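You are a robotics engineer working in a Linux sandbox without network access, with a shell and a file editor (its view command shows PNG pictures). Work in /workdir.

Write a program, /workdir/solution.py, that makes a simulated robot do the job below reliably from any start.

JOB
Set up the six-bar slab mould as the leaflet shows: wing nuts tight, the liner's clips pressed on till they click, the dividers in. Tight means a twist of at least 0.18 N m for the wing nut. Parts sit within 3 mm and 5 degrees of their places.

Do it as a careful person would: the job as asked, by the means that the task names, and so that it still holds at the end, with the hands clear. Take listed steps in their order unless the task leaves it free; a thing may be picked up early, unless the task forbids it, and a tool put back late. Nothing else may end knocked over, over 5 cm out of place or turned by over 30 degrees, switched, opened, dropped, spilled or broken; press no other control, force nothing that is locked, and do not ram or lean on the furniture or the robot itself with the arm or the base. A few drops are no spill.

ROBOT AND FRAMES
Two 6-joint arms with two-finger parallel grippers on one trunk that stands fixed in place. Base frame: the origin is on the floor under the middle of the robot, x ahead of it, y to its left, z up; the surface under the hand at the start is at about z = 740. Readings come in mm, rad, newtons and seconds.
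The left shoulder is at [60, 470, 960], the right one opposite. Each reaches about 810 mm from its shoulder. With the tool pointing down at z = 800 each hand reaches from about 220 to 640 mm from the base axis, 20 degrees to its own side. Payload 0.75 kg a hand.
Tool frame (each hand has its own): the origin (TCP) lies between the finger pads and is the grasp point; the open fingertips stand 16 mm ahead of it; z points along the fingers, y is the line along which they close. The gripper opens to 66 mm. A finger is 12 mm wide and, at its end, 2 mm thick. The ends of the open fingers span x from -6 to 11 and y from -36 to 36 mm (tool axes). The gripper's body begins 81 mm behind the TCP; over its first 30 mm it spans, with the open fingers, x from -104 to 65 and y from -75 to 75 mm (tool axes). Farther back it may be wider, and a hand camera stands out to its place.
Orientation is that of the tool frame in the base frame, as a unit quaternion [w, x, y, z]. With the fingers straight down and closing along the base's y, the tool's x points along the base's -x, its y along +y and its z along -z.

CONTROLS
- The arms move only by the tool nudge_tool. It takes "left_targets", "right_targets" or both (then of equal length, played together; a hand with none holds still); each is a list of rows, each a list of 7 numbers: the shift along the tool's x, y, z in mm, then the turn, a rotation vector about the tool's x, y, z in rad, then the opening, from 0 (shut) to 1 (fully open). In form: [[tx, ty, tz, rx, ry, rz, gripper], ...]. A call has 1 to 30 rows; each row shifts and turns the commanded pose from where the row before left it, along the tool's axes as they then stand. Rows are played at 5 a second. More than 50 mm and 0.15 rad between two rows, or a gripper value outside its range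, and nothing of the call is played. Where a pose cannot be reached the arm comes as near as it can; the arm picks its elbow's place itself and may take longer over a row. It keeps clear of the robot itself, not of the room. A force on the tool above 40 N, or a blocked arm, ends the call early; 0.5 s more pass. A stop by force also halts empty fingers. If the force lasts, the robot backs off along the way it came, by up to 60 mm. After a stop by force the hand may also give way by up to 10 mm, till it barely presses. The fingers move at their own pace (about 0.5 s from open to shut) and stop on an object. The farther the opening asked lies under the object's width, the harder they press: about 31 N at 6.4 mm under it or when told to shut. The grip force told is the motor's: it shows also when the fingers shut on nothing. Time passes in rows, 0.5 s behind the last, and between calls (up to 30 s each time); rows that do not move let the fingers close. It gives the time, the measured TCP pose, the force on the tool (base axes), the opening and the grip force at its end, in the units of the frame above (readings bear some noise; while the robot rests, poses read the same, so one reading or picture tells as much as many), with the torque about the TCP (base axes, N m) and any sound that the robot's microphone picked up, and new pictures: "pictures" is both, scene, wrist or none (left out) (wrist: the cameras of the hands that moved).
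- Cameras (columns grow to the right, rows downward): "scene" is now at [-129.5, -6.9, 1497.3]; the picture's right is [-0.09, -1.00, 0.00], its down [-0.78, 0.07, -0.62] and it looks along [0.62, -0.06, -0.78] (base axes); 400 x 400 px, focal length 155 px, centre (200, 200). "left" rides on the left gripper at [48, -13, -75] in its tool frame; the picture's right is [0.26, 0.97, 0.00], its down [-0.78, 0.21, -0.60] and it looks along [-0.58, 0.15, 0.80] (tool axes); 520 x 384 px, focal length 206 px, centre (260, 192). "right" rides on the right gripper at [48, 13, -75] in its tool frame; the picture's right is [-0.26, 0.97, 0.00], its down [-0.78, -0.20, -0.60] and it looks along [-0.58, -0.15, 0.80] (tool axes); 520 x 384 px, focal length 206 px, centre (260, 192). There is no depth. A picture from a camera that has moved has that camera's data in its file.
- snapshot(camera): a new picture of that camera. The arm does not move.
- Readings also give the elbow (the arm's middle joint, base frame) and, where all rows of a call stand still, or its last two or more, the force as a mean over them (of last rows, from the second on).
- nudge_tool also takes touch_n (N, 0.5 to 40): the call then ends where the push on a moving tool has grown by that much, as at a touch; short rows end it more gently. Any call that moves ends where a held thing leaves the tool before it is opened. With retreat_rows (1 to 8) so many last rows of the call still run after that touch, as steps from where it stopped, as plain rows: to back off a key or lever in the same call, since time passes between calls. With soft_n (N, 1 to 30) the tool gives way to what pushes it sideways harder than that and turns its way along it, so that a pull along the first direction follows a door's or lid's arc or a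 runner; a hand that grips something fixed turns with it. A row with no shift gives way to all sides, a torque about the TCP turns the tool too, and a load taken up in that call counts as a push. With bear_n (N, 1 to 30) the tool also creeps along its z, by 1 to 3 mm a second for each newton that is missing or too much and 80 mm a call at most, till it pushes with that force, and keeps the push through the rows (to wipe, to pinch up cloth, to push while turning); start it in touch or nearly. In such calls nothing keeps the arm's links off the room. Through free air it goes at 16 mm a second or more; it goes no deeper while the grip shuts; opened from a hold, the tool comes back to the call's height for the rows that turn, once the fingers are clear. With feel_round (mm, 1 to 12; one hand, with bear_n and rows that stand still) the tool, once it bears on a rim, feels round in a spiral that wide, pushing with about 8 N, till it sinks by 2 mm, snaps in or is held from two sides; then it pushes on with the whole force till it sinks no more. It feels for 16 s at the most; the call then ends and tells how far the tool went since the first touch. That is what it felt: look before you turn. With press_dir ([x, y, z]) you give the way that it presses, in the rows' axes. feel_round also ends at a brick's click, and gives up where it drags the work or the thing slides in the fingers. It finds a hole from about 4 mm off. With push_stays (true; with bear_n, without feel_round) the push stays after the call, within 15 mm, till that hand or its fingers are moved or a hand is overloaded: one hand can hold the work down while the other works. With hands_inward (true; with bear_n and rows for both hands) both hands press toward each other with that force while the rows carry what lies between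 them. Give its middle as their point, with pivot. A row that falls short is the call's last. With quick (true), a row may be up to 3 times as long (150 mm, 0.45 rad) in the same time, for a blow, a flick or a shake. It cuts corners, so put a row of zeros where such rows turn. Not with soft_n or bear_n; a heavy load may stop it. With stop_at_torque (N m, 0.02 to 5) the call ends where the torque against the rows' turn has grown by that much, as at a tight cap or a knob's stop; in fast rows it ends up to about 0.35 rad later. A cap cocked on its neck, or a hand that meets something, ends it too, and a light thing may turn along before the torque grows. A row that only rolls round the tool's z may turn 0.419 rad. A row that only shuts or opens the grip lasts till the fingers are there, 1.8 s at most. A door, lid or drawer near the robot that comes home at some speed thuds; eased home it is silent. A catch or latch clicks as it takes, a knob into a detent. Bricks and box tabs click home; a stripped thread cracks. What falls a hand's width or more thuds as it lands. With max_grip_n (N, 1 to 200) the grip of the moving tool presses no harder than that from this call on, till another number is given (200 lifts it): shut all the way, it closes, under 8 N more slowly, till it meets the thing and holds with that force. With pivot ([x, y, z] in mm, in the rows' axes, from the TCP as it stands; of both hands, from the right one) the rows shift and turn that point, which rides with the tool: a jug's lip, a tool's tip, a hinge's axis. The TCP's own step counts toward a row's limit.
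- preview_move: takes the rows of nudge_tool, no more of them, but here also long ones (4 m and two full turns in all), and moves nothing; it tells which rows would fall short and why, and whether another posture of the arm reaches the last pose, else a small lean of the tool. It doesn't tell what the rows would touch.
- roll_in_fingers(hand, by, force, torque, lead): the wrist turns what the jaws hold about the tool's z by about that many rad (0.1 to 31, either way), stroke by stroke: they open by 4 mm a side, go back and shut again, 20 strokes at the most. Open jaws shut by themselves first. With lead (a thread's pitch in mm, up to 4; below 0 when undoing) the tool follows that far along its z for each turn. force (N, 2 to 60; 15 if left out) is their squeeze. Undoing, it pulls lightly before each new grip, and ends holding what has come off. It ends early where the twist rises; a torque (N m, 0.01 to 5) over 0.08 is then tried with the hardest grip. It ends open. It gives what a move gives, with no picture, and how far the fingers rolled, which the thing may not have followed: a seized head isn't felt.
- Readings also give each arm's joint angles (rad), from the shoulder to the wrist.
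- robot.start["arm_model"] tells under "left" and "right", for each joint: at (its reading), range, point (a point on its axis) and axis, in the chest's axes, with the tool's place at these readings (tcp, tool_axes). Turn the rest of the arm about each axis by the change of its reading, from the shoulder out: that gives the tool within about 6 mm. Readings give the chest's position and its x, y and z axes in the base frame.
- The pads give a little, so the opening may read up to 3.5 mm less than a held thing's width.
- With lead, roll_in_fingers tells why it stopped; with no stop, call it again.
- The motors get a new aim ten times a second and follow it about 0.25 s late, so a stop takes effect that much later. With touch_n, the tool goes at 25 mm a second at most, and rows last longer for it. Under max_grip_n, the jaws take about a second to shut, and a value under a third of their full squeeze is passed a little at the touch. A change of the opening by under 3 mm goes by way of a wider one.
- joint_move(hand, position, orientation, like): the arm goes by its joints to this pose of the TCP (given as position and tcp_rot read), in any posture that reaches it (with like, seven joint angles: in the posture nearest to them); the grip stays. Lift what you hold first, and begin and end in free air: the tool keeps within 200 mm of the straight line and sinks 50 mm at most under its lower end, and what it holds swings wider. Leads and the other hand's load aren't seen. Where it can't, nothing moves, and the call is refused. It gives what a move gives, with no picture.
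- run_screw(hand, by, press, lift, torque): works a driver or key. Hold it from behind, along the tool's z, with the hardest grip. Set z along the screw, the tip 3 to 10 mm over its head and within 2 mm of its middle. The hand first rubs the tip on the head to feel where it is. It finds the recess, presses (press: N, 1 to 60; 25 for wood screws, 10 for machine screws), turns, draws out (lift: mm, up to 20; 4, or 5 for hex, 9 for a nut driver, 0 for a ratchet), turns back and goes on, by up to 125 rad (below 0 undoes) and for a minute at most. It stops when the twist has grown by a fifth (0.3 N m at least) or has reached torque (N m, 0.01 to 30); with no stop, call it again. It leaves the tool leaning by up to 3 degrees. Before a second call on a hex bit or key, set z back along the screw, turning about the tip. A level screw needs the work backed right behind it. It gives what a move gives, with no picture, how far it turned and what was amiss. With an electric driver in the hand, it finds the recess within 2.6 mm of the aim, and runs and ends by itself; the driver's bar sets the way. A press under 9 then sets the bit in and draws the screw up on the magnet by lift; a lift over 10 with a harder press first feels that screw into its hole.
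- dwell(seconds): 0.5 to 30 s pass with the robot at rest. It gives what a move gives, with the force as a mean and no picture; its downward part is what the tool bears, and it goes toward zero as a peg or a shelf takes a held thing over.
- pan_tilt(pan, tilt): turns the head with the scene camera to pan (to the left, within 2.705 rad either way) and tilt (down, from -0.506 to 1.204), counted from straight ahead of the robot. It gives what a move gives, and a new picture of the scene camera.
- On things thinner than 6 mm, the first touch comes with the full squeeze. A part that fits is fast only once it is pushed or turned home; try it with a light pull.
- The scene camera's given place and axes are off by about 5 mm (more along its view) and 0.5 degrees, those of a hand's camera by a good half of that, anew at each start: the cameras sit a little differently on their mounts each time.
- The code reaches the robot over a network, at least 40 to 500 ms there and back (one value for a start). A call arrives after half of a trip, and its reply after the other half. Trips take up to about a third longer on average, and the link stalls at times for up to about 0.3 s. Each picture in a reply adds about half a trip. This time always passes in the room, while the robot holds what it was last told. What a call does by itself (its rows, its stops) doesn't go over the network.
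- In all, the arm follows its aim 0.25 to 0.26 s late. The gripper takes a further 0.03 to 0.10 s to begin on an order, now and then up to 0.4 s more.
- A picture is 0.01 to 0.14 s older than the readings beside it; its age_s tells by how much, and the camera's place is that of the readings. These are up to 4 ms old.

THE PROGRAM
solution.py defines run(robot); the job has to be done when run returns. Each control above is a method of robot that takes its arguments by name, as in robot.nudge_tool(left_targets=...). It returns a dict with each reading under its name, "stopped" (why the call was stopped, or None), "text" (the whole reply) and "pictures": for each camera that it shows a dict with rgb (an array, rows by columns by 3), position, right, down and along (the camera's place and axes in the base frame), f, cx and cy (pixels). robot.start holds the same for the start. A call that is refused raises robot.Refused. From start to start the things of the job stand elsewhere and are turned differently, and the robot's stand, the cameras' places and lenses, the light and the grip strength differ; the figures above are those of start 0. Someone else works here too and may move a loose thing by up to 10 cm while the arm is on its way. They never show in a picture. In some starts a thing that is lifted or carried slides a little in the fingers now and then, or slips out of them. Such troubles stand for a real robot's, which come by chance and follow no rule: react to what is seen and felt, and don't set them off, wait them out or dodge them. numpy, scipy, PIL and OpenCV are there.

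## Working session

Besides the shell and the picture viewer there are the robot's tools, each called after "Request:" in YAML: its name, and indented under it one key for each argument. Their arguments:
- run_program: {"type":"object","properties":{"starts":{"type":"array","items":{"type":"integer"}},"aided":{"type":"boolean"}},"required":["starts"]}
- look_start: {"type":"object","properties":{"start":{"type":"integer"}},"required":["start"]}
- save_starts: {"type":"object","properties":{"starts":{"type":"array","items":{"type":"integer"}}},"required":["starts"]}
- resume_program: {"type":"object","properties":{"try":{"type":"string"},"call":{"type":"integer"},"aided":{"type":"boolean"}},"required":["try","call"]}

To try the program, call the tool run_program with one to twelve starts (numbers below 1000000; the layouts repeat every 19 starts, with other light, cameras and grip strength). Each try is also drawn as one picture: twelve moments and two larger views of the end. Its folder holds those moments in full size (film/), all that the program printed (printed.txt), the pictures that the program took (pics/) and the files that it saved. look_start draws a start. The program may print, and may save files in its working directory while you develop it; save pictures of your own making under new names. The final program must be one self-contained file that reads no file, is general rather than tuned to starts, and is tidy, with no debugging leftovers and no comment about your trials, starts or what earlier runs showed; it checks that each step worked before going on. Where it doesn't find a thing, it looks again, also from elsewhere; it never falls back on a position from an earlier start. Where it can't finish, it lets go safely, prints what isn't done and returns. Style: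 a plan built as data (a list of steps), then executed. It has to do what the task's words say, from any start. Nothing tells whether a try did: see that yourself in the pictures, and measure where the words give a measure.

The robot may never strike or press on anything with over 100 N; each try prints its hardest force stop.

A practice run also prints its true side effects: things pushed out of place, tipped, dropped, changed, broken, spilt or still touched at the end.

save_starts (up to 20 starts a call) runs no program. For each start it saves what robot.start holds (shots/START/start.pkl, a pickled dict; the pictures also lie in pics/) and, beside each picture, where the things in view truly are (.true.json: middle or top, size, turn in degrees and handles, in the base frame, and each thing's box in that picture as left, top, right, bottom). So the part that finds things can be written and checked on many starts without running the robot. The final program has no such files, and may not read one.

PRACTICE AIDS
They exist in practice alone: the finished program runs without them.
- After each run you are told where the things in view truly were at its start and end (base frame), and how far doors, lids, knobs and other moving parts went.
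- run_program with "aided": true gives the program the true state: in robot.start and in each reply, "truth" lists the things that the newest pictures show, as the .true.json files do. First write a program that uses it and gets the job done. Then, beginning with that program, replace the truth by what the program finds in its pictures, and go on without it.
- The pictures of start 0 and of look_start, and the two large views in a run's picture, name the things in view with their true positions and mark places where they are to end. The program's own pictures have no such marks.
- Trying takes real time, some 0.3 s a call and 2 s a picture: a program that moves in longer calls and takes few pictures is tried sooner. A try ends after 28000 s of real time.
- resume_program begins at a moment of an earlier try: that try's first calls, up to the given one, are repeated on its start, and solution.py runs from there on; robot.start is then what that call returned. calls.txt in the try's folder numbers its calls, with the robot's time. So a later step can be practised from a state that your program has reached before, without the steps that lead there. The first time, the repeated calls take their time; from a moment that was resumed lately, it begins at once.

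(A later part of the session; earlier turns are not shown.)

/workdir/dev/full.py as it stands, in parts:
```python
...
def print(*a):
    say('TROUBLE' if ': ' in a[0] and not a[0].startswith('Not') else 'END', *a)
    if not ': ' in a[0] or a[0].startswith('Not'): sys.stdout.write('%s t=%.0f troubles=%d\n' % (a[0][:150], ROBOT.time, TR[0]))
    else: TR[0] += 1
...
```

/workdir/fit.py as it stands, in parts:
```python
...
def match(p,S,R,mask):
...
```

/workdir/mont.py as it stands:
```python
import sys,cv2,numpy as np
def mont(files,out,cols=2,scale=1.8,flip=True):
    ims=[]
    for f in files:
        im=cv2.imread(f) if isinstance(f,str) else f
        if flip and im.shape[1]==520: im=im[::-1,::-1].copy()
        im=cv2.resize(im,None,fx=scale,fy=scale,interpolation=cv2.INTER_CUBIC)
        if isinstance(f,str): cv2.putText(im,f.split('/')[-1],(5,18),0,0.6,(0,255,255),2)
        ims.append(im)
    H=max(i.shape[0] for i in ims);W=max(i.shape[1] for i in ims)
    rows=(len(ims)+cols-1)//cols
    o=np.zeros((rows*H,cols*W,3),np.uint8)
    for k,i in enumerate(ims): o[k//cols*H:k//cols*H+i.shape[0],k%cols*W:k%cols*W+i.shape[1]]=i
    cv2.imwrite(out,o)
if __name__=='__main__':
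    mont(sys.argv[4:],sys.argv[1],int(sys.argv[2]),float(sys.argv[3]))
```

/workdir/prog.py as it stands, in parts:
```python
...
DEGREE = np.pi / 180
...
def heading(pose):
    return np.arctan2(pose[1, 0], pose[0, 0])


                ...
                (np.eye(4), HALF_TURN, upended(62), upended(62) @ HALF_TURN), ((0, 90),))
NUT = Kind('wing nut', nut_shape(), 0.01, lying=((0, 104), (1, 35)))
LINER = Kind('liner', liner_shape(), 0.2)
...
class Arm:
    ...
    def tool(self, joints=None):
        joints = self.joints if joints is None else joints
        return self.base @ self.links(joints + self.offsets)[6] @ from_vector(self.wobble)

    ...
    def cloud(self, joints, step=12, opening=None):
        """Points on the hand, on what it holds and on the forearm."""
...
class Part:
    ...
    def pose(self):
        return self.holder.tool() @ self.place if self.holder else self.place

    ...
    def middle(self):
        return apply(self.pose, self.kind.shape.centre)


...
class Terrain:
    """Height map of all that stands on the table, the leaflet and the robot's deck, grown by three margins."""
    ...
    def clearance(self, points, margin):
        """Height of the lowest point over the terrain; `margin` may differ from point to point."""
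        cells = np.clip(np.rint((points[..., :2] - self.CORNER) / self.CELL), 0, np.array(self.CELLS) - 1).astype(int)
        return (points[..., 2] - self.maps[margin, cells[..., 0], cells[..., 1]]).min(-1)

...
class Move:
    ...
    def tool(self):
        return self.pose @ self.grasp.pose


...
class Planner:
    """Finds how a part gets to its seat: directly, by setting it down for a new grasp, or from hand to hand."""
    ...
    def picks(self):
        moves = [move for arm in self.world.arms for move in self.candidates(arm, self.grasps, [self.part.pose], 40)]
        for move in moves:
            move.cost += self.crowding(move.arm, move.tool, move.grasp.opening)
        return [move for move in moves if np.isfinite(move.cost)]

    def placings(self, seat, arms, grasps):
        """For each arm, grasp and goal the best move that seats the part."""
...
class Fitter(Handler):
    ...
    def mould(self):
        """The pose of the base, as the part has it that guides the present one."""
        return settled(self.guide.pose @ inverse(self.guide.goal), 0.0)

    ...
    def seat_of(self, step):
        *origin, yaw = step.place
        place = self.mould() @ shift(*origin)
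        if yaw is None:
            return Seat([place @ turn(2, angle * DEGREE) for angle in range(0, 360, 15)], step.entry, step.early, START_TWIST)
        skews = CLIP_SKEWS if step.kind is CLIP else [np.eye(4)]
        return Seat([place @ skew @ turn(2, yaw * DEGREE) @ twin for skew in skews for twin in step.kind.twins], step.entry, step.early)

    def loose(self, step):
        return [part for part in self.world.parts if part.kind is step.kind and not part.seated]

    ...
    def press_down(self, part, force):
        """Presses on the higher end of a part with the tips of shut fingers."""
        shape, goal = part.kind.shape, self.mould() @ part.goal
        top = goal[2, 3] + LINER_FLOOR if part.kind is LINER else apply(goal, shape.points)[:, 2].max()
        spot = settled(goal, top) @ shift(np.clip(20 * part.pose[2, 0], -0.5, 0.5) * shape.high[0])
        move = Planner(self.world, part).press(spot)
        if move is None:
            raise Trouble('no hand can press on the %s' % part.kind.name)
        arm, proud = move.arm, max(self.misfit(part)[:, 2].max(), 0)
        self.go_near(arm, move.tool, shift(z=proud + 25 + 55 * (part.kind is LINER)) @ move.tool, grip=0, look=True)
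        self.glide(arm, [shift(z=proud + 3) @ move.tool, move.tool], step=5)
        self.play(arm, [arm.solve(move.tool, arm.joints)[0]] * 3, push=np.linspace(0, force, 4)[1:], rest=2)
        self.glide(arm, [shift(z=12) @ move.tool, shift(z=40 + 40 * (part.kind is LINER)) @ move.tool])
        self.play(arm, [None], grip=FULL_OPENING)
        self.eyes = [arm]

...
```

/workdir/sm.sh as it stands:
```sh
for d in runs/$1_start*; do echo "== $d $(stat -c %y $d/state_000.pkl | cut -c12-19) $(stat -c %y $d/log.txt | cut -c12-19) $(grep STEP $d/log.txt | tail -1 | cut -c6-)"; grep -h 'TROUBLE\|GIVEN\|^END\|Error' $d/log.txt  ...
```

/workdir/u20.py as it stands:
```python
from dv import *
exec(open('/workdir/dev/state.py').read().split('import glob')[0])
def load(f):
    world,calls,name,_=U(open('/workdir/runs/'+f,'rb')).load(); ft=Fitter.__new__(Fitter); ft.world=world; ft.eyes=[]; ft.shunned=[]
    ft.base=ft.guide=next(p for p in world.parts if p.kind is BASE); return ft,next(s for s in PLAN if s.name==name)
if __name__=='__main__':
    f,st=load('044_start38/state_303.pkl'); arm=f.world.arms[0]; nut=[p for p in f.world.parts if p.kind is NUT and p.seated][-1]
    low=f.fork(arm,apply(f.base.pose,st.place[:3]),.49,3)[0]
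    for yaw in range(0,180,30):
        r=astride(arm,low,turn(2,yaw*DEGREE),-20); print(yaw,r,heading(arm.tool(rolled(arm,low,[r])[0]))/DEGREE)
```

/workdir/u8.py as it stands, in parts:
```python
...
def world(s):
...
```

```bash
cd /workdir; sh sm.sh 052 | cut -c1-200; for s in 57 58 60 64 67 66; do echo $s; grep STEP runs/052_start$s/log.txt | sed 's/STEP //; s/ cpu.*//; s/the //; s/wing nut//; s/\[[0-9]* //' | tr '\n' ';' | sed 's/put [a-z]* //g; s/press on //g' ; echo; done
```

```text
== runs/052_start57 14:05:35 15:02:30 tighten the far left wing nut [1075 2806s cpu 218 mem 415]
      1 start the near right wing nut: the fingers missed the wing nut
      2 tighten the far left wing nut: the wing nut does not get tight
== runs/052_start58 14:05:15 14:50:34 put in the right short divider [1030 2115s cpu 339 mem 416]
      1 put in the right end wall: the end wall slipped out of the fingers
      1 press on the far right clip: the clip is not where it was
== runs/052_start60 14:05:33 14:57:14 tighten the far left wing nut [1102 2407s cpu 273 mem 414]
      2 put in the right end wall: the end wall does not go in
      1 tighten the far left wing nut: the left arm was stopped: stopped in row 5 (left hand): the force on the tool passed its limit at 40 N (the readings are from after
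      1 tighten the far left wing nut: the wing nut does not get tight
== runs/052_start64 14:05:15 14:50:14 check the mould [1025 2113s cpu 327 mem 412]
      1 start the far right wing nut: the thread of the wing nut does not catch
== runs/052_start66 14:05:15 14:38:38 put in the long divider [761 1639s cpu 257 mem 414]
      1 press on the near left clip: the clip does not go all the way down
      3 put in the long divider: the right arm finds no free way
      1 GIVEN UP put in the long divider
== runs/052_start67 14:05:13 14:54:50 tighten the far right wing nut [955 2437s cpu 237 mem 413]
      1 start the far right wing nut: the fingers missed the wing nut
      1 start the far right wing nut: the wing nut is not where it was
      1 tighten the far right wing nut: the wing nut does not get tight
57
find parts 0s;far long wall 83s;near long wall 164s;right end wall 226s;left end wall 309s;start near left  364s;tighten near left  407s;start near right  556s;start near right  619s;tighten near right  665s;start far left  818s;tighten far left  866s;tighten far left  1792s;tighten far left  2806s;
58
find parts 0s;far long wall 72s;near long wall 147s;right end wall 248s;right end wall 300s;left end wall 345s;start near left  376s;tighten near left  429s;start near right  569s;tighten near right  643s;start far left  775s;tighten far left  801s;start far right  1192s;tighten far right  1274s;liner 1617s;far right clip 1688s;far right clip 1723s;far left clip 1854s;near right clip 1924s;near left clip 1982s;long divider 2023s;left short divider 2068s;right short divider 2115s;
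60
find parts 0s;far long wall 70s;near long wall 148s;right end wall 226s;right end wall 354s;right end wall 450s;left end wall 488s;start near left  523s;tighten near left  568s;start near right  704s;tighten near right  748s;start far left  880s;tighten far left  915s;tighten far left  1550s;tighten far left  2407s;
64
find parts 0s;far long wall 71s;near long wall 186s;right end wall 235s;left end wall 312s;start near left  352s;tighten near left  392s;start near right  527s;tighten near right  596s;start far left  734s;tighten far left  768s;start far right  1057s;start far right  1165s;tighten far right  1197s;liner 1622s;far right clip 1659s;far left clip 1704s;near right clip 1791s;near left clip 1840s;long divider 1944s;left short divider 1984s;right short divider 2054s;check mould 2113s;
67
find parts 0s;far long wall 86s;near long wall 200s;right end wall 247s;left end wall 364s;start near left  405s;tighten near left  467s;start near right  648s;tighten near right  737s;start far left  890s;tighten far left  931s;start far right  1430s;start far right  1455s;start far right  1474s;tighten far right  1559s;tighten far right  2437s;
66
find parts 0s;far long wall 74s;near long wall 155s;right end wall 192s;left end wall 273s;start near left  302s;tighten near left  340s;start near right  477s;tighten near right  520s;start far left  665s;tighten far left  706s;start far right  933s;tighten far right  1024s;liner 1322s;far right clip 1373s;far left clip 1417s;near right clip 1464s;near left clip 1522s;near left clip 1629s;long divider 1639s;long divider 1639s;long divider 1639s;long divider 1639s;
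```

```bash
cd /workdir; cat > tn2.py <<'EOF'
import re,sys
on=False; n=0
for l in open('runs/%s/log.txt'%sys.argv[1]):
    if l.startswith('STEP'): on=l.startswith('STEP tighten the '+sys.argv[2])
    if not on or ' nut ' in l and not l.startswith(('STEP','TROUBLE')) or l.startswith('      play'): continue
    l=re.sub(r'array|np.float64|; the commanded pose.*|nudge_tool stopped in','',l).rstrip()
    m=re.match(r'\s*\[(\d+) (\d+)s\] stroke (\w+) (\S+) (\S+) (\w+) (\S+) lean (\S+) (\S+) .*\(\(\[(.*)\]\), (\S+),',l)
    if m: print('\n%s %s h%s w%s%s o%s lean%s rng%s z%s yaw%s'%(m[1],m[3][0],m[4],m[5],m[6][0],m[7],m[8],m[9],m[10].split(',')[-1].strip(),m[11]),end=''); continue
    m=re.match(r'\s*\[(\d+) (\d+)s\] turn (\d+) \[(.*?)\] \[(.*?)\] (\S+)',l)
    if m:
        if m[3]!='2' or float(m[6])<40: print(' | %s:%s o%s'%(m[3],m[4].split(',')[-1].strip(),m[6]),end='')
        continue
    if 'torque grew' in l: print(' STOP',end=''); continue
    print(' ~',re.sub(r'\[\d+ \d+s\]','',l).strip()[:110],end='')
print()
EOF
python3 tn2.py 052_start57 'far left' | head -48; python3 tn2.py 052_start57 'far left' | tail -12
```

```text
 ~ STEP tighten the far left wing nut [324 866s cpu 123 mem 415]
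326 l h6.1 w12.6F o11.3 lean45.9 rng45 z91. yaw-61.0 | 3:0.05 o11.3
331 l h6.0 w35T o33.3 lean41.8 rng70 z91. yaw-105.0 | 5:0.03 o33.3
336 l h5.8 w12.6F o11.6 lean46.0 rng85 z91. yaw-173.0 | 6:0.01 o11.3 ~ lag 20.7
344 l h5.5 w12.6F o11.3 lean41.8 rng45 z91. yaw119.0 | 3:0.07 o11.3 ~ lag 8.3
350 l h5.5 w35T o33.3 lean45.7 rng75 z91. yaw76.0 | 5:0.01 o32.2
355 l h5.3 w12.6F o11.9 lean45.8 rng90 z91. yaw2.0 | 6:0.02 o11.9
360 l h5.0 w35T o32.5 lean45.7 rng90 z90. yaw-88.0 | 6:0.1 o32.2
365 l h4.8 w12.6F o11.9 lean45.9 rng90 z90. yaw-177.0 | 6:0.09 o11.9
370 l h4.5 w35T o33.1 lean45.8 rng90 z90. yaw93.0 | 6:0.13 o32.5
375 l h4.3 w12.6F o11.9 lean45.7 rng90 z90. yaw5.0 | 6:0.0 o11.3 ~ lag 22.8
381 l h4.0 w12.6F o11.3 lean42.0 rng45 z89. yaw-59.0 | 3:0.01 o11.3
386 l h4.0 w35T o33.3 lean41.7 rng65 z89. yaw-104.0 | 5:0.0 o33.6
391 l h3.8 w12.6F o11.6 lean46.1 rng90 z89. yaw-169.0 | 6:0.03 o11.3 ~ lag 22.1
397 l h3.5 w12.6F o11.3 lean41.8 rng45 z89. yaw122.0 | 3:0.0 o11.3
402 l h3.5 w35T o32.8 lean45.7 rng70 z89. yaw80.0 | 5:0.16 o32.2 ~ lag 10.0
408 l h3.3 w12.6T o11.0 lean41.9 rng70 z89. yaw8.0 | 5:0.09 o11.3
413 l h3.1 w12.6F o11.3 lean45.7 rng55 z88. yaw-52.0 | 4:0.03 o11.3
418 l h2.9 w35T o33.1 lean45.5 rng65 z88. yaw-106.0 | 5:0.1 o32.2 ~ lag 10.5
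424 l h2.8 w12.6T o11.3 lean45.8 rng75 z88. yaw-170.0 | 5:-0.02 o11.3
429 l h2.6 w12.6F o11.3 lean45.8 rng50 z88. yaw124.0 | 4:-0.01 o11.3
434 l h2.5 w35T o33.3 lean41.9 rng70 z88. yaw75.0 | 5:0.04 o33.3
439 l h2.3 w12.6F o11.6 lean46.1 rng85 z88. yaw6.0 | 6:0.08 o11.3 ~ lag 18.6
446 l h2.0 w12.6F o11.3 lean41.9 rng40 z87. yaw-63.0 | 3:0.06 o11.3 ~ lag 9.7
452 l h2.0 w35T o33.3 lean41.7 rng75 z87. yaw-102.0 | 5:0.1 o33.3
457 l h1.8 w12.6F o11.9 lean46.3 rng90 z87. yaw-176.0 | 6:0.07 o11.9
462 l h1.5 w35T o33.3 lean46.2 rng90 z87. yaw94.0 | 6:0.04 o33.3
467 l h1.3 w12.6F o11.9 lean46.2 rng90 z87. yaw5.0 | 6:0.01 o11.9
472 l h1.0 w35T o33.3 lean46.3 rng90 z86. yaw-83.0 | 6:0.03 o33.3
477 l h0.8 w12.6F o11.9 lean42.0 rng90 z86. yaw-172.0 | 6:0.02 o11.6 ~ lag 9.0
483 l h0.5 w35T o33.3 lean46.1 rng95 z86. yaw104.0 | 18:0.04 o33.3
488 l h0.3 w12.6T o11.3 lean42.1 rng70 z86. yaw8.0 STOP | 14:0.23 o11.3 | 1:0.27 o11.3
495 l h0.1 w12.6F o11.3 lean42.1 rng50 z86. yaw-56.0 STOP | 10:0.2 o11.3 | 1:0.17 o11.3 ~ lag 48.3
503 l h-0.0 w12.6F o11.3 lean41.7 rng45 z86. yaw-58.0 | 9:0.29 o11.3 | 1:0.2 o11.3 ~ lag 45.5
510 l h-0.0 w12.6F o11.3 lean46.1 rng50 z86. yaw-57.0 | 10:0.25 o11.3 | 1:0.03 o11.0 ~ lag 45.6
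517 l h-0.0 w12.6F o11.3 lean45.8 rng45 z86. yaw-61.0 STOP | 9:0.0 o11.3 | 1:0.36 o11.3 ~ lag 46.5
525 l h-0.0 w12.6F o11.3 lean46.0 rng45 z86. yaw-59.0 | 9:0.11 o11.3 ~ lag 44.1
531 l h-0.0 w12.6F o11.3 lean45.9 rng45 z86. yaw-59.0 | 9:0.39 o11.3 | 1:0.08 o11.3 ~ lag 47.9
538 l h-0.0 w12.6F o11.3 lean41.9 rng45 z86. yaw-58.0 STOP | 9:0.09 o11.3 | 1:0.11 o11.3 ~ lag 47.0
546 l h-0.0 w12.6F o11.3 lean46.1 rng50 z86. yaw-56.0 | 10:0.29 o11.3 | 1:0.18 o11.3 ~ lag 47.4
553 l h-0.0 w12.6F o11.3 lean41.9 rng45 z86. yaw-59.0 | 9:0.03 o11.3 ~ lag 39.6
559 l h-0.0 w12.6F o11.6 lean42.0 rng40 z86. yaw-65.0 | 8:0.02 o11.3 ~ lag 42.2
565 l h-0.0 w12.6F o11.3 lean45.8 rng45 z85. yaw-60.0 | 9:0.36 o11.3 | 1:0.25 o11.3 ~ lag 44.9
572 l h-0.0 w12.6F o11.3 lean42.0 rng40 z86. yaw-62.0 | 8:0.03 o11.3 ~ lag 41.2
578 l h-0.0 w12.6F o11.3 lean45.9 rng45 z86. yaw-60.0 | 9:0.09 o11.3 ~ lag 43.3
584 l h-0.0 w12.6F o11.3 lean45.8 rng45 z86. yaw-62.0 | 9:0.09 o11.3 ~ lag 42.7
590 l h-0.0 w12.6F o11.3 lean41.8 rng40 z85. yaw-64.0 | 8:-0.01 o11.3 ~ lag 42.1
596 l h-0.0 w12.6F o11.3 lean41.7 rng40 z85. yaw-62.0 | 8:0.04 o11.3 ~ lag 39.7
1006 l h0.1 w12.6F o11.3 lean46.0 rng40 z86. yaw-61.0 | 8:0.14 o11.3 ~ lag 43.4
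1012 l h0.1 w12.6F o11.3 lean46.3 rng45 z86. yaw-58.0 | 9:0.04 o11.3 ~ lag 42.1
1018 l h0.1 w12.6F o11.6 lean42.2 rng40 z86. yaw-62.0 | 8:0.05 o11.3 ~ lag 41.0
1024 l h0.1 w12.6F o11.3 lean42.3 rng40 z86. yaw-61.0 | 8:0.07 o11.3 ~ lag 41.6
1030 l h0.1 w12.6F o11.3 lean46.3 rng45 z86. yaw-58.0 | 9:0.05 o11.3 ~ lag 42.3
1036 l h0.1 w12.6F o11.3 lean46.3 rng40 z86. yaw-62.0 | 8:0.07 o11.6 ~ lag 35.4
1042 l h0.1 w12.6F o11.3 lean42.1 rng35 z86. yaw-67.0 | 7:0.07 o11.6 ~ lag 37.6
1048 l h0.1 w12.6F o11.6 lean46.2 rng40 z86. yaw-65.0 | 8:0.04 o11.3 ~ lag 41.2
1054 l h0.1 w12.6F o11.3 lean46.1 rng40 z86. yaw-62.0 | 8:0.08 o11.3 ~ lag 39.7
1060 l h0.1 w12.6F o11.3 lean46.0 rng40 z86. yaw-63.0 | 8:0.04 o11.3 ~ lag 39.4
1066 l h0.1 w12.6F o11.6 lean46.2 rng40 z86. yaw-64.0 | 8:0.06 o11.3 ~ lag 42.6
1072 l h0.1 w12.6F o11.3 lean42.0 rng40 z86. yaw-60.0 | 8:0.08 o11.3 ~ TROUBLE tighten the far left wing nut: the wing nut does not get tight ~ STEP tighten the far left wing nut [1075 2806s cpu 218 mem 415]Exception ignored on flushing sys.stdout:
BrokenPipeError: [Errno 32] Broken pipe
```

```bash
cd /workdir; python3 tn2.py 052_start60 'far left' 2>&1 | sed -n '28,62p' | cut -c1-170; echo; python3 tn2.py 052_start67 'far right' 2>&1 | sed -n '30,50p'| cut -c1-170; for r in 58 64 66; do for n in 'far left' 'far right'; do python3 tn2.py 052_start$r "$n" | tail -3 | cut -c1-170; done; done
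```

```text
563 l h1.7 w12.6T o11.3 lean46.4 rng80 z87. yaw29.0 | 6:0.04 o11.3
568 l h1.5 w12.6F o11.3 lean42.0 rng50 z87. yaw-43.0 | 4:0.1 o11.3 ~ lag 8.2
574 l h1.4 w35T o33.4 lean45.9 rng75 z87. yaw-93.0 | 5:0.08 o33.4 ~ lag -12.6
580 l h1.2 w12.6F o11.5 lean46.0 rng75 z87. yaw-165.0 | 5:0.06 o11.3 ~ lag 20.0
586 l h1.0 w12.6F o11.3 lean41.8 rng45 z86. yaw132.0 | 3:0.08 o11.3
591 l h0.9 w35T o33.4 lean46.1 rng75 z86. yaw89.0 | 5:0.06 o33.4
596 l h0.7 w12.6F o11.7 lean45.9 rng80 z86. yaw15.0 | 8:0.17 o11.3 ~ lag 20.7
602 l h0.5 w12.6F o11.3 lean42.0 rng45 z86. yaw-46.0 | 9:0.09 o11.3
607 l h0.4 w35T o33.4 lean41.8 rng65 z86. yaw-92.0 | 13:0.08 o33.4
612 l h0.2 w12.6T o11.3 lean41.7 rng65 z86. yaw-165.0 STOP | 13:-0.14 o11.3 | 1:0.18 o11.3
619 l h0.0 w12.6F o11.5 lean42.2 rng50 z86. yaw137.0 STOP | 10:0.09 o11.3 | 1:0.18 o11.3 ~ lag 47.2
627 l h-0.1 w12.6F o11.5 lean46.1 rng50 z86. yaw134.0 STOP | 10:0.02 o11.3 | 1:0.2 o11.3 ~ lag 45.5
635 l h-0.1 w12.6F o11.3 lean46.2 rng45 z85. yaw130.0 | 9:0.11 o11.3 ~ lag 42.9
641 l h-0.1 w12.6F o11.5 lean41.8 rng40 z86. yaw126.0 | 8:0.09 o11.5 ~ lag 40.0
649 l h-0.1 w12.6F o11.5 lean41.8 rng40 z86. yaw127.0 | 8:0.11 o11.3 ~ lag 41.6
655 l h-0.1 w12.6F o11.5 lean46.3 rng45 z86. yaw128.0 | 9:0.05 o11.3 ~ lag 41.0
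661 l h-0.1 w12.6F o11.5 lean46.2 rng40 z86. yaw124.0 | 8:0.05 o11.5 ~ lag 38.4
667 l h-0.1 w12.6F o11.7 lean46.1 rng40 z86. yaw121.0 | 8:0.05 o11.3 ~ lag 40.1
673 l h-0.1 w12.6F o11.5 lean46.1 rng40 z86. yaw122.0 | 8:0.1 o11.5 ~ lag 39.1
679 l h-0.1 w12.6F o12.0 lean46.1 rng40 z86. yaw120.0 | 8:0.03 o11.5 ~ lag 38.6
685 l h-0.1 w12.6F o11.5 lean42.1 rng35 z86. yaw121.0 | 7:0.09 o11.5 ~ lag 35.0
691 l h-0.1 w12.6F o11.5 lean42.3 rng35 z86. yaw120.0 | 7:0.08 o11.5 ~ lag 35.6
697 l h-0.1 w12.6F o11.5 lean42.0 rng35 z86. yaw120.0 | 7:0.11 o11.5 ~ lag 34.6
703 l h-0.1 w12.6F o11.3 lean42.1 rng35 z86. yaw121.0 | 7:0.09 o11.5 ~ lag 34.6
709 l h-0.1 w12.6F o11.3 lean42.1 rng35 z85. yaw121.0 | 7:0.06 o11.5 ~ lag 36.1
715 l h-0.1 w12.6F o11.5 lean41.8 rng35 z85. yaw122.0 | 7:0.12 o11.5 ~ lag 36.6
721 l h-0.1 w12.6F o11.5 lean46.0 rng40 z86. yaw123.0 | 8:0.07 o11.5 ~ lag 38.3 ~ !! 727  row 5 (left hand): the force on the tool passed its limit at 40 N (the readings 
732 l h0.0 w12.6F o11.3 lean42.0 rng35 z86. yaw121.0 | 7:0.09 o11.5 ~ lag 37.2
738 l h-0.1 w12.6F o11.5 lean46.2 rng40 z86. yaw123.0 | 8:0.05 o11.3 ~ lag 40.3
744 l h-0.1 w12.6F o11.5 lean46.4 rng40 z86. yaw124.0 | 8:0.06 o11.3 ~ lag 39.8
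750 l h-0.1 w12.6F o11.3 lean46.1 rng40 z86. yaw124.0 | 8:0.07 o11.5 ~ lag 38.2
756 l h-0.1 w12.6F o11.5 lean42.1 rng35 z86. yaw121.0 | 7:0.08 o11.5 ~ lag 36.6
764 l h-0.1 w12.6F o11.5 lean46.2 rng40 z86. yaw123.0 | 8:0.04 o11.3 ~ lag 40.4
770 l h-0.1 w12.6F o11.5 lean46.1 rng40 z86. yaw123.0 | 8:0.05 o11.3 ~ lag 40.3
776 l h-0.1 w12.6F o11.5 lean46.2 rng40 z86. yaw124.0 | 8:0.08 o11.5 ~ lag 38.6

760 r h1.5 w12.6F o11.3 lean45.7 rng45 z87. yaw13.0 | 3:-0.01 o11.3
765 r h1.4 w35T o33.5 lean41.8 rng70 z87. yaw-29.0 | 5:0.16 o32.4
770 r h1.2 w12.6F o12.1 lean46.2 rng85 z87. yaw-105.0 | 6:0.04 o11.3 ~ lag 19.3
776 r h1.0 w12.6F o11.3 lean45.9 rng45 z86. yaw-167.0 | 3:0.09 o11.3 ~ lag 8.7
782 r h0.9 w35T o33.5 lean41.9 rng70 z86. yaw148.0 | 5:0.06 o28.9 ~ lag 27.6
788 r h0.7 w35T o33.1 lean41.5 rng35 z86. yaw108.0 | 3:0.04 o33.1
793 r h0.7 w12.6F o12.1 lean46.1 rng85 z86. yaw71.0 | 7:0.12 o11.3 ~ lag 17.8
799 r h0.5 w12.6F o11.3 lean46.1 rng45 z86. yaw11.0 | 9:0.05 o11.3
804 r h0.4 w35T o32.8 lean45.6 rng65 z86. yaw-33.0 STOP | 13:-0.1 o32.8 | 1:0.34 o31.6 ~ !! 808  row 3 (right hand): the held thing left the tool | 1:-0.03 o11.3 | 1:0.01
816 r h0.3 w12.6F o11.3 lean36.1 rng30 z86. yaw5.0 | 6:0.11 o11.3
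821 r h0.4 w35T o33.5 lean42.0 rng70 z86. yaw-24.0 | 14:0.14 o33.5
826 r h0.2 w12.6T o11.3 lean42.3 rng65 z86. yaw-104.0 | 13:0.28 o11.3 | 1:0.1 o11.3
832 r h0.1 w12.6F o31.6 lean45.5 rng55 z86. yaw-167.0
836 r h0.1 w12.6F o27.3 lean41.5 rng50 z86. yaw-167.0
840 r h0.1 w12.6F o28.9 lean45.9 rng55 z86. yaw-167.0
844 r h0.1 w12.6F o11.3 lean46.2 rng50 z86. yaw-161.0 | 10:0.3 o11.3 | 1:0.08 o11.3 ~ lag 47.0
851 r h-0.1 w12.6F o11.3 lean42.2 rng45 z86. yaw-164.0 | 9:0.22 o11.3 | 1:0.04 o11.3 ~ lag 46.2
858 r h-0.1 w12.6F o28.5 lean45.7 rng50 z86. yaw-165.0
862 r h0.1 w12.6F o11.3 lean42.0 rng45 z86. yaw-161.0 | 9:0.29 o11.3 | 1:0.1 o11.3 ~ lag 45.7
869 r h-0.1 w12.6F o11.3 lean42.0 rng50 z86. yaw-160.0 | 10:0.32 o11.3 | 1:0.04 o11.3 ~ lag 47.0
876 r h-0.1 w12.6F o11.3 lean46.0 rng50 z86. yaw-165.0 | 10:0.4 o11.3 | 1:0.19 o11.3 ~ lag 47.6
538 l h0.4 w12.6F o11.2 lean46.0 rng50 z86. yaw137.0 | 10:0.06 o11.2
543 l h0.3 w35T o33.3 lean45.9 rng65 z86. yaw88.0 | 13:0.11 o33.3
548 l h0.1 w12.6T o11.2 lean46.0 rng65 z86. yaw13.0 STOP | 13:-0.06 o11.5 | 1:0.37 o11.5
743 r h0.5 w35T o33.6 lean42.0 rng110 z86. yaw176.0 STOP | 20:-0.08 o33.6 | 1:0.08 o33.6 | 1:0.0 o33.6 | 1:0.05 o33.6 | 1:0.03 o33.6
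753 r h0.3 w35T o33.3 lean35.7 rng45 z86. yaw106.0 | 9:0.1 o33.3
758 r h0.2 w12.6F o11.8 lean36.1 rng90 z86. yaw61.0 STOP | 18:-0.13 o11.2 | 1:0.39 o11.5 | 1:0.44 o11.5
456 l h0.7 w12.6F o11.7 lean35.9 rng90 z86. yaw-168.0 | 8:0.13 o11.5
461 l h0.5 w35T o33.1 lean36.2 rng90 z86. yaw107.0 | 18:0.07 o33.1 ~ lag 9.0
467 l h0.2 w12.6F o11.7 lean35.9 rng100 z86. yaw17.0 STOP | 20:-0.21 o11.3 | 1:0.23 o11.3 | 1:0.35 o11.3 | 1:0.33 o11.3 | 1:0.39 o11.5 | 1:0.47 o11.5 | 1:0.51 o11.5
745 r h0.6 w12.6F o11.3 lean45.8 rng50 z86. yaw-164.0 | 4:0.04 o11.3 ~ lag 10.4
751 r h0.5 w35T o32.7 lean46.2 rng75 z86. yaw145.0 STOP | 15:-0.09 o32.7 | 1:0.07 o32.7 | 1:0.0 o32.7 | 1:0.11 o32.7 | 1:0.09 o32.7 ~ lag -10.3
762 r h0.4 w12.6T o11.3 lean46.3 rng85 z86. yaw92.0 STOP | 17:-0.03 o11.3 | 1:0.26 o11.3 | 1:0.35 o11.5 | 1:0.39 o11.5 | 1:0.36 o11.5 | 1:0.61 o11.7
391 l h0.8 w12.6T o11.3 lean30.1 rng130 z86. yaw50.0 | 13:0.08 o11.2
396 l h0.4 w35T o33.5 lean20.0 rng110 z86. yaw-79.0 | 22:0.09 o33.5
401 l h0.1 w12.6F o11.2 lean30.2 rng120 z86. yaw177.0 STOP | 24:-0.19 o11.3 | 1:0.37 o11.4 | 1:0.41 o11.4 | 1:0.5 o11.6 | 1:0.37 o11.4 | 1:0.56 o12.2
576 r h0.4 w35T o33.1 lean35.9 rng65 z86. yaw137.0 | 13:0.1 o33.5
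581 r h0.2 w12.6F o17.4 lean42.1 rng115 z86. yaw71.0
585 r h0.2 w12.6T o11.2 lean36.4 rng65 z86. yaw63.0 STOP | 13:-0.14 o11.3 | 1:0.43 o11.4 | 1:0.37 o11.4 | 1:0.45 o11.8 | 1:0.48 o12.1
```

```bash
cd /workdir; ls runs/052_start57 | head -8; head -c 600 runs/052_start57/calls.txt; grep -n 'NUT =' -B2 -A8 src/b_*.py; grep -n 'def hand_shape' -A22 src/b_*.py; grep -n 'plays' dev/*.py | head
```

```text
calls.txt
film
film.png
log.txt
o
pics
plays.pkl
printed.txt
1 1.1 s joint_move
2 3.9 s nudge_tool
3 5.1 s joint_move
4 8.1 s nudge_tool
5 8.5 s snapshot
6 9.9 s joint_move
7 11.0 s nudge_tool
8 12.2 s joint_move
9 15.5 s nudge_tool
10 18.9 s nudge_tool
11 24.2 s nudge_tool
12 27.2 s nudge_tool
13 30.1 s nudge_tool
14 33.3 s nudge_tool
15 36.4 s nudge_tool
16 39.0 s nudge_tool
17 44.0 s nudge_tool
18 46.7 s nudge_tool
19 50.3 s nudge_tool
20 53.5 s nudge_tool
21 56.9 s nudge_tool
22 60.2 s nudge_tool
23 63.4 s nudge_tool
24 66.2 s nudge_tool
25 69.1 s nudge_tool
26 74.4 s nudge_tool
27 77.6 s nudge_tool
28 79.9 s nudge_tool
29 82.9 s nudge_tool
30 112.3207-END_WALL = Kind('end wall', Shape([block((-70.5, 70.5), (-6, 6), (0, 62), 'wood')]), 0.06,
208-                (np.eye(4), HALF_TURN, upended(62), upended(62) @ HALF_TURN), ((0, 90),))
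209:NUT = Kind('wing nut', nut_shape(), 0.01, lying=((0, 104), (1, 35)))
210-LINER = Kind('liner', liner_shape(), 0.2)
211-CLIP = Kind('clip', clip_shape(False), 0.01, lying=((0, 90), (1, 90), (0, 180)), close_up=clip_shape(True))
212-LONG_DIVIDER = Kind('long divider', divider_shape(89, (-30, 30), (0, 27)), 0.03, lying=((0, 90),))
213-SHORT_DIVIDER = Kind('short divider', divider_shape(59, (0,), (29, 56)), 0.02, lying=((0, 90),))
214-PLATES = (LONG_WALL, END_WALL, LONG_DIVIDER, SHORT_DIVIDER)
155:def hand_shape(opening, side):
156-    """Fingers, gripper body, camera and wrist in the tool's axes; the camera is turned to one side."""
157-    solids = []
158-    for s in BOTH:
159-        tip, knuckle, root, foot = (
160-            (xs, (s * (opening / 2 + inner), s * (opening / 2 + outer)), z) for xs, inner, outer, z in (
161-                ((-5, 6), 0, 2.5, 16), ((-17, 19.5), 3, 23, -38), ((-24, 28), 5, 26, -58), ((-24, 24), 0, 26, -81)))
162-        solids += [taper(tip, knuckle, 'black'), taper(knuckle, root, 'black'), taper(root, foot, 'black')]
163-    camera = apply(turn(2, -0.26 * side), list(product((28, 63), (-20, 20), (-111, -72))))
164-    solids += [block((-30, 30), (-75, 75), (-111, -81), 'black'), Solid(camera, 'black'),
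165-               block((-104, -30), (-24, 24), (-122, -81), 'black'), block((-36, 36), (-36, 36), (-235, -111), 'black')]
166-    return Shape(solids, 50.0)
167-
168-
169-HALF_TURN = turn(2, np.pi)
170-
171-
172-@dataclass(frozen=True, eq=False)
173-class Kind:
174-    name: str
175-    shape: Shape
176-    mass: float = 0.0
177-    twins: tuple = (np.eye(4), HALF_TURN)  # the poses in which it looks the same
dev/state.py:55:                pickle.dump((arm.name, ROBOT.calls, q0, np.array(t), arm.aim, arm.joints, arm.weight(t[-1]), arm.held and arm.held.kind.name, sys._getframe(2).f_code.co_name), open('plays.pkl', 'ab'))
```

```bash
cd /workdir; grep -n 'def nut_shape' -A10 src/b_*.py; grep -h 'took wing nut.* w 2.6' runs/0[45]*/log.txt | cut -c1-120 | head; tail -12 runs/052_start66/log.txt | cut -c1-170; ls runs/052_start66/state* | tail -3; grep -n 'tighten the far left' runs/052_start60/log.txt | head -2
```

```text
148:def nut_shape():
149-    outline = ((6, 2), (12, 4.2), (17.5, 12.5), (14.6, 17.5), (11.6, 18), (9.1, 17.8), (6, 9))
150-    wings = [Solid([(s * x, y, z) for x, z in outline for y in (-1.3, 1.3)], 'steel') for s in BOTH]
151-    return Shape([rod(0, 0, 6.3, (0, 9), 'steel'), rod(0, 0, 3.1, (8, 9.05), 'hole')] + wings)
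152-
153-
154-@lru_cache(maxsize=None)
155-def hand_shape(opening, side):
156-    """Fingers, gripper body, camera and wrist in the tool's axes; the camera is turned to one side."""
157-    solids = []
158-    for s in BOTH:
  [154 505s] took wing nut [ 55. -55.] left w 2.6 1.9 False lean 10.3 [ 0.2 0.1 -0. ]
  [306 764s] took wing nut [ 1. -1.] left w 2.6 2.0 False lean 1.0 [-0.9 -0.9 -0.7]
  [541 1676s] took wing nut [2. 2.] left w 2.6 2.1 False lean 2.5 [ 0. 0.2 -0. ]
  [555 1707s] took wing nut [1. 0.] left w 2.6 2.1 False lean 1.2 [-0.8 0.8 1. ]
  [569 1741s] took wing nut [2. 1.] left w 2.6 2.1 False lean 1.5 [-1.2 0.7 1.2]
  [374 888s] took wing nut [ 1. -0.] left w 2.6 2.3 False lean 0.5 [-0.6 -1. -1. ]
  [573 1493s] took wing nut [ 1. -1.] left w 2.6 2.3 False lean 1.1 [ 0.3 0.6 -0.3]
  [761 1639s] left at [[-0.3 -0.2 1.2] [-0.3 -0.2 1.3]] 0 (array([-33.,  62.,  75.]), -90.0, 0)
STEP put in the long divider [761 1639s cpu 249 mem 414]
  [761 1639s] shove long divider [ -35.2 -300.1 30.5] [30. 0. 0.]
TROUBLE put in the long divider: the right arm finds no free way
STEP put in the long divider [761 1639s cpu 253 mem 414]
  [761 1639s] shove long divider [ -35.2 -300.1 30.5] [30. 0. 0.]
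TROUBLE put in the long divider: the right arm finds no free way
STEP put in the long divider [761 1639s cpu 255 mem 414]
  [761 1639s] shove long divider [ -35.2 -300.1 30.5] [30. 0. 0.]
TROUBLE put in the long divider: the right arm finds no free way
STEP put in the long divider [761 1639s cpu 257 mem 414]
GIVEN UP put in the long divider
runs/052_start66/state_686.pkl
runs/052_start66/state_753.pkl
runs/052_start66/state_761.pkl
203:STEP tighten the far left wing nut [427 915s cpu 180 mem 414]
451:TROUBLE tighten the far left wing nut: the left arm was stopped: stopped in row 5 (left hand): the force on the tool passed its limit at 40 N (the readings are from after the stop); the commanded pose is now the measured one
```

```bash
cd /workdir; export OMP_NUM_THREADS=1; cat > t21.py <<'EOF'
from u20 import *
f,st=load('052_start66/state_761.pkl')
for p in f.world.parts: print(p.kind.name,p.middle.round(),round(heading(p.pose)/DEGREE),round(np.degrees(np.arccos(p.pose[2,2]))),p.seated,p.misses,p.sightings)
f.guide=next(p for p in f.world.parts if p.kind is LINER)
d=f.loose(st)[0]; pl=Planner(f.world,d); print(len(pl.picks()), len(pl.placings(f.seat_of(st),f.world.arms,pl.grasps)))
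for a in f.world.arms: print(a.name,a.joints.round(2),Terrain(f.world).clearance(a.cloud(a.joints,8),2),a.tool()[:3,3].round())
print(f.mould().round(2))
EOF
python3 t21.py; grep -n 'liner' runs/052_start66/log.txt | cut -c1-160 | tail -12; sed -n '/STEP put in the liner/,/STEP press on the far right/p' runs/052_start66/log.txt | cut -c1-150
```

```text
base [39. -0. 43.] 0 0 True 1 204
long wall [-35.  -1.  45.] -90 0 True 0 173
long wall [113.  -0.  45.] -90 180 True 0 183
end wall [  38. -102.   45.] 0 0 True 2 132
end wall [ 40. 101.  45.] -180 0 True 7 159
liner [39. -0. 45.] -90 0 True 0 145
long divider [ -35. -300.   31.] -90 180 False 0 63
short divider [-125. -300.   31.] 90 0 False 1 35
short divider [ -80. -300.   31.] 90 0 False 0 45
clip [-33. -62.  75.] 90 0 True 0 84
clip [110.  61.  75.] 90 0 True 0 74
clip [110. -63.  75.] -91 0 True 0 62
clip [-32.  62.  75.] -90 0 True 0 94
wing nut [-34. 128.  85.] 106 0 True 0 75
wing nut [114. 128.  85.] 106 0 True 0 82
wing nut [ 113. -128.   85.] 3 1 True 0 84
wing nut [ -35. -128.   85.] -87 0 True 0 74
0 80
left [ 0.78  0.7   1.07  0.02  1.3  -2.38] 27.51406282440402 [-37.  62. 143.]
right [ 0.09 -0.36  1.76  0.    1.35 -0.  ] 354.05858896134384 [-102. -463.  382.]
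[[ 1.    0.    0.   38.48]
 [-0.    1.    0.   -0.46]
 [ 0.    0.    1.    0.  ]
 [ 0.    0.    0.    1.  ]]
7:  [29 74s] found liner 81.6 [ 57.2 -260.9 30.5] 0.2
381:STEP put in the liner [595 1322s cpu 167 mem 414]
382:  [599 1333s] took liner [0. 0.] right w 4 3.6 True lean 29.8 [-0.1 0.7 0. ]
384:  [603 1343s] jump right liner 51.0 174 86.3 174 [ 1.27 0.09 -0.07 -0. 0. -0. ]
393:  [623 1373s] jump left liner 63.0 173 81.9 208 [ 0.3 0.09 0.81 -0. 0. 0. ]
STEP put in the liner [595 1322s cpu 167 mem 414]
  [599 1333s] took liner [0. 0.] right w 4 3.6 True lean 29.8 [-0.1 0.7 0. ]
  [600 1334s] approach right early 20.0 lean 29.0 cost 0.9
  [603 1343s] jump right liner 51.0 174 86.3 174 [ 1.27 0.09 -0.07 -0. 0. -0. ]
  [604 1345s] align [0.1 0. 0.9] [0.2 0.1 1.8] 0
  [606 1348s] depth [[ 0.4 -0.9 59.2] [ 1. -0.9 59. ]] 1
  [608 1355s] depth [[ 1.2 -1.3 58.7] [ 1. -1.3 58.3]] 2
  [609 1359s] watcher 2
  [611 1360s] align [ 0.9 -0.8 -2.3] [1.1 1. 2.4] 0
  [614 1364s] depth [[-0.6 -0.5 52.5] [-0.3 -0.5 52.8]] 0
  [617 1367s] depth [[-0.6 -1.2 38.3] [ 0.6 -1.2 38.5]] 0
  [618 1370s] down [[ 0.3 -0.5 20.6] [ 0.8 -0.5 20.1]]
  [623 1373s] jump left liner 63.0 173 81.9 208 [ 0.3 0.09 0.81 -0. 0. 0. ]
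  [623 1373s] left at [[-0.9 -0.7 0.2] [ 0.6 -0.7 -0.5]] 0 (array([39., -1., 45.]), -90.0, 0)
STEP press on the far right clip [623 1373s cpu 185 mem 414]
```

```bash
cd /workdir; head -22 runs/052_start66/log.txt | cut -c1-120; grep -n 'def divider_shape' -A10 src/b_*.py; grep -h 'found .*divider' runs/04[5-9]*/log.txt runs/05*/log.txt | awk '$NF>20' | cut -c1-100; cat ov.py | head -40
```

```text
STEP find the parts [0 0s cpu 0 mem 110]
  [5 7s] board [-2. 0.]
  [29 74s] found long wall 91.8 [ -0.2 195.4 30.7] 0.0
  [29 74s] found long wall 68.8 [ -0.1 250.3 30.5] 0.2
  [29 74s] found end wall 78.4 [ 69.9 370.7 30.3] 0.1
  [29 74s] found end wall 77.3 [ 70.1 310.4 30.5] 0.1
  [29 74s] found liner 81.6 [ 57.2 -260.9 30.5] 0.2
  [29 74s] found long divider 86.2 [ -35.1 -300.4 30.5] 179.9
  [29 74s] found short divider 90.7 [-125.1 -300.1 31. ] 0.1
  [29 74s] found short divider 90.3 [ -80.2 -300.2 30.6] 0.0
  [29 74s] found clip 77.0 [-112.4 -63. 14.4] 1.5
  [29 74s] found clip 71.9 [-173.9 128.6 5.4] 2.3
  [29 74s] found clip 70.3 [-167.8 -114.6 4.6] 3.2
  [29 74s] found clip 68.2 [-167.4 33.4 9.5] 21.2
  [29 74s] found wing nut 88.4 [-43.2 354.5 8.7] 0.6
  [29 74s] found wing nut 83.7 [-83.4 147.4 8.3] 0.6
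  [29 74s] found wing nut 80.9 [-171.2 312.9 -2.7] 118.6
  [29 74s] found wing nut 78.5 [102.7 478.8 0.3] 0.6
STEP put on the far long wall [29 74s cpu 27 mem 414]
  [33 108s] took long wall [0. 0.] left w 18 17.6 True lean 0.4 [ 0.9 -0.2 -0.1]
  [39 123s] took long wall [30. -0.] right w 62 61.5 True lean 61.5 [-0.3 -0.5 0.4]
  [42 125s] approach right early 55.0 lean 89.9 cost 4.2
127:def divider_shape(half_length, slots, back):
128-    """A plate whose slots, at the given places along it, leave only the heights `back`."""
129-    ends = [-half_length] + [x + s * 2.6 for x in slots for s in (-1, 1)] + [half_length]
130-    solids = [block(ends[i:i + 2], (-1.5, 1.5), (0, 56), 'blue') for i in range(0, len(ends), 2)]
131-    return Shape(solids + [block((-half_length, half_length), (-1.5, 1.5), back, 'blue')])
132-
133-
134-def clip_shape(close):
135-    """From close by its sides mirror what is near, and its wire handles show."""
136-    coat = 'gloss' if close else 'black'
137-    bends = np.array([(-9, 4.7), (-4.1, 17.5), (-6.6, 26), (-5.3, 26.9), (5.3, 26.9), (6.6, 26), (4.1, 17.5), (9, 4.7)])
  [29 74s] found long divider 86.2 [ -35.1 -300.4 30.5] 179.9
"""ov.py RUN cols scale calls... : montage of overlays (nearest call; suffix l/r picks a hand; p prefix = plain picture)"""
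import sys,glob,os
from mont import mont
d=glob.glob('/workdir/runs/%s*'%sys.argv[1])[0]; out=[]
for a in sys.argv[4:]:
    F=sorted(glob.glob(d+'/o/*.jpg')); 
    if a[-1] in 'lr': F=[f for f in F if os.path.basename(f)[:-4].split('_')[1][0]==a[-1]]; a=a[:-1]
    out.append(min(F,key=lambda f:abs(int(os.path.basename(f).split('_')[0])-int(a))))
mont(out,'/workdir/v/m.png',int(sys.argv[2]),float(sys.argv[3]))
```

```bash
cd /workdir; ls runs/052_start66/o | head -40 | tr '\n' ' '; grep -h 'found long divider' runs/04[3-9]*/log.txt runs/05*/log.txt | awk '{print $6}' | sort -n | tr '\n' ' '; ls runs/052_start66/pics | head -30 | tr '\n' ' '
```

```text
009_left.jpg 010_left.jpg 011_left.jpg 012_left.jpg 013_left.jpg 014_left.jpg 015_left.jpg 016_left.jpg 017_left.jpg 018_left.jpg 020_right.jpg 021_right.jpg 022_right.jpg 023_right.jpg 024_right.jpg 025_right.jpg 026_right.jpg 027_right.jpg 028_right.jpg 029_right.jpg 030_left.jpg 031_left.jpg 034_left.jpg 035_left.jpg 036_right.jpg 037_right.jpg 042_right.jpg 044_right.jpg 045_left.jpg 046_right.jpg 047_left.jpg 048_right.jpg 049_left.jpg 050_right.jpg 051_left.jpg 053_right.jpg 054_left.jpg 056_right.jpg 057_left.jpg 062_right.jpg 63.8 74.8 77.5 78.1 78.2 78.3 78.8 82.5 83.7 84.1 84.6 84.7 84.8 85.0 85.6 85.7 85.9 85.9 86.1 86.2 86.2 86.3 86.3 86.8 000_left.json 000_left.png 000_right.json 000_right.png 000_scene.json 000_scene.png 006_scene.json 006_scene.png 010_left.json 010_left.png 012_left.json 012_left.png 013_left.json 013_left.png 015_left.json 015_left.png 016_left.json 016_left.png 017_left.json 017_left.png 019_left.json 019_left.png 020_left.json 020_left.png 022_left.json 022_left.png 023_left.json 023_left.png 026_right.json 026_right.png 
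```

```bash
cd /workdir; python3 ov.py 052_start66 2 1.3 22r 23r 24r 26r
```

```text
(no output)
```

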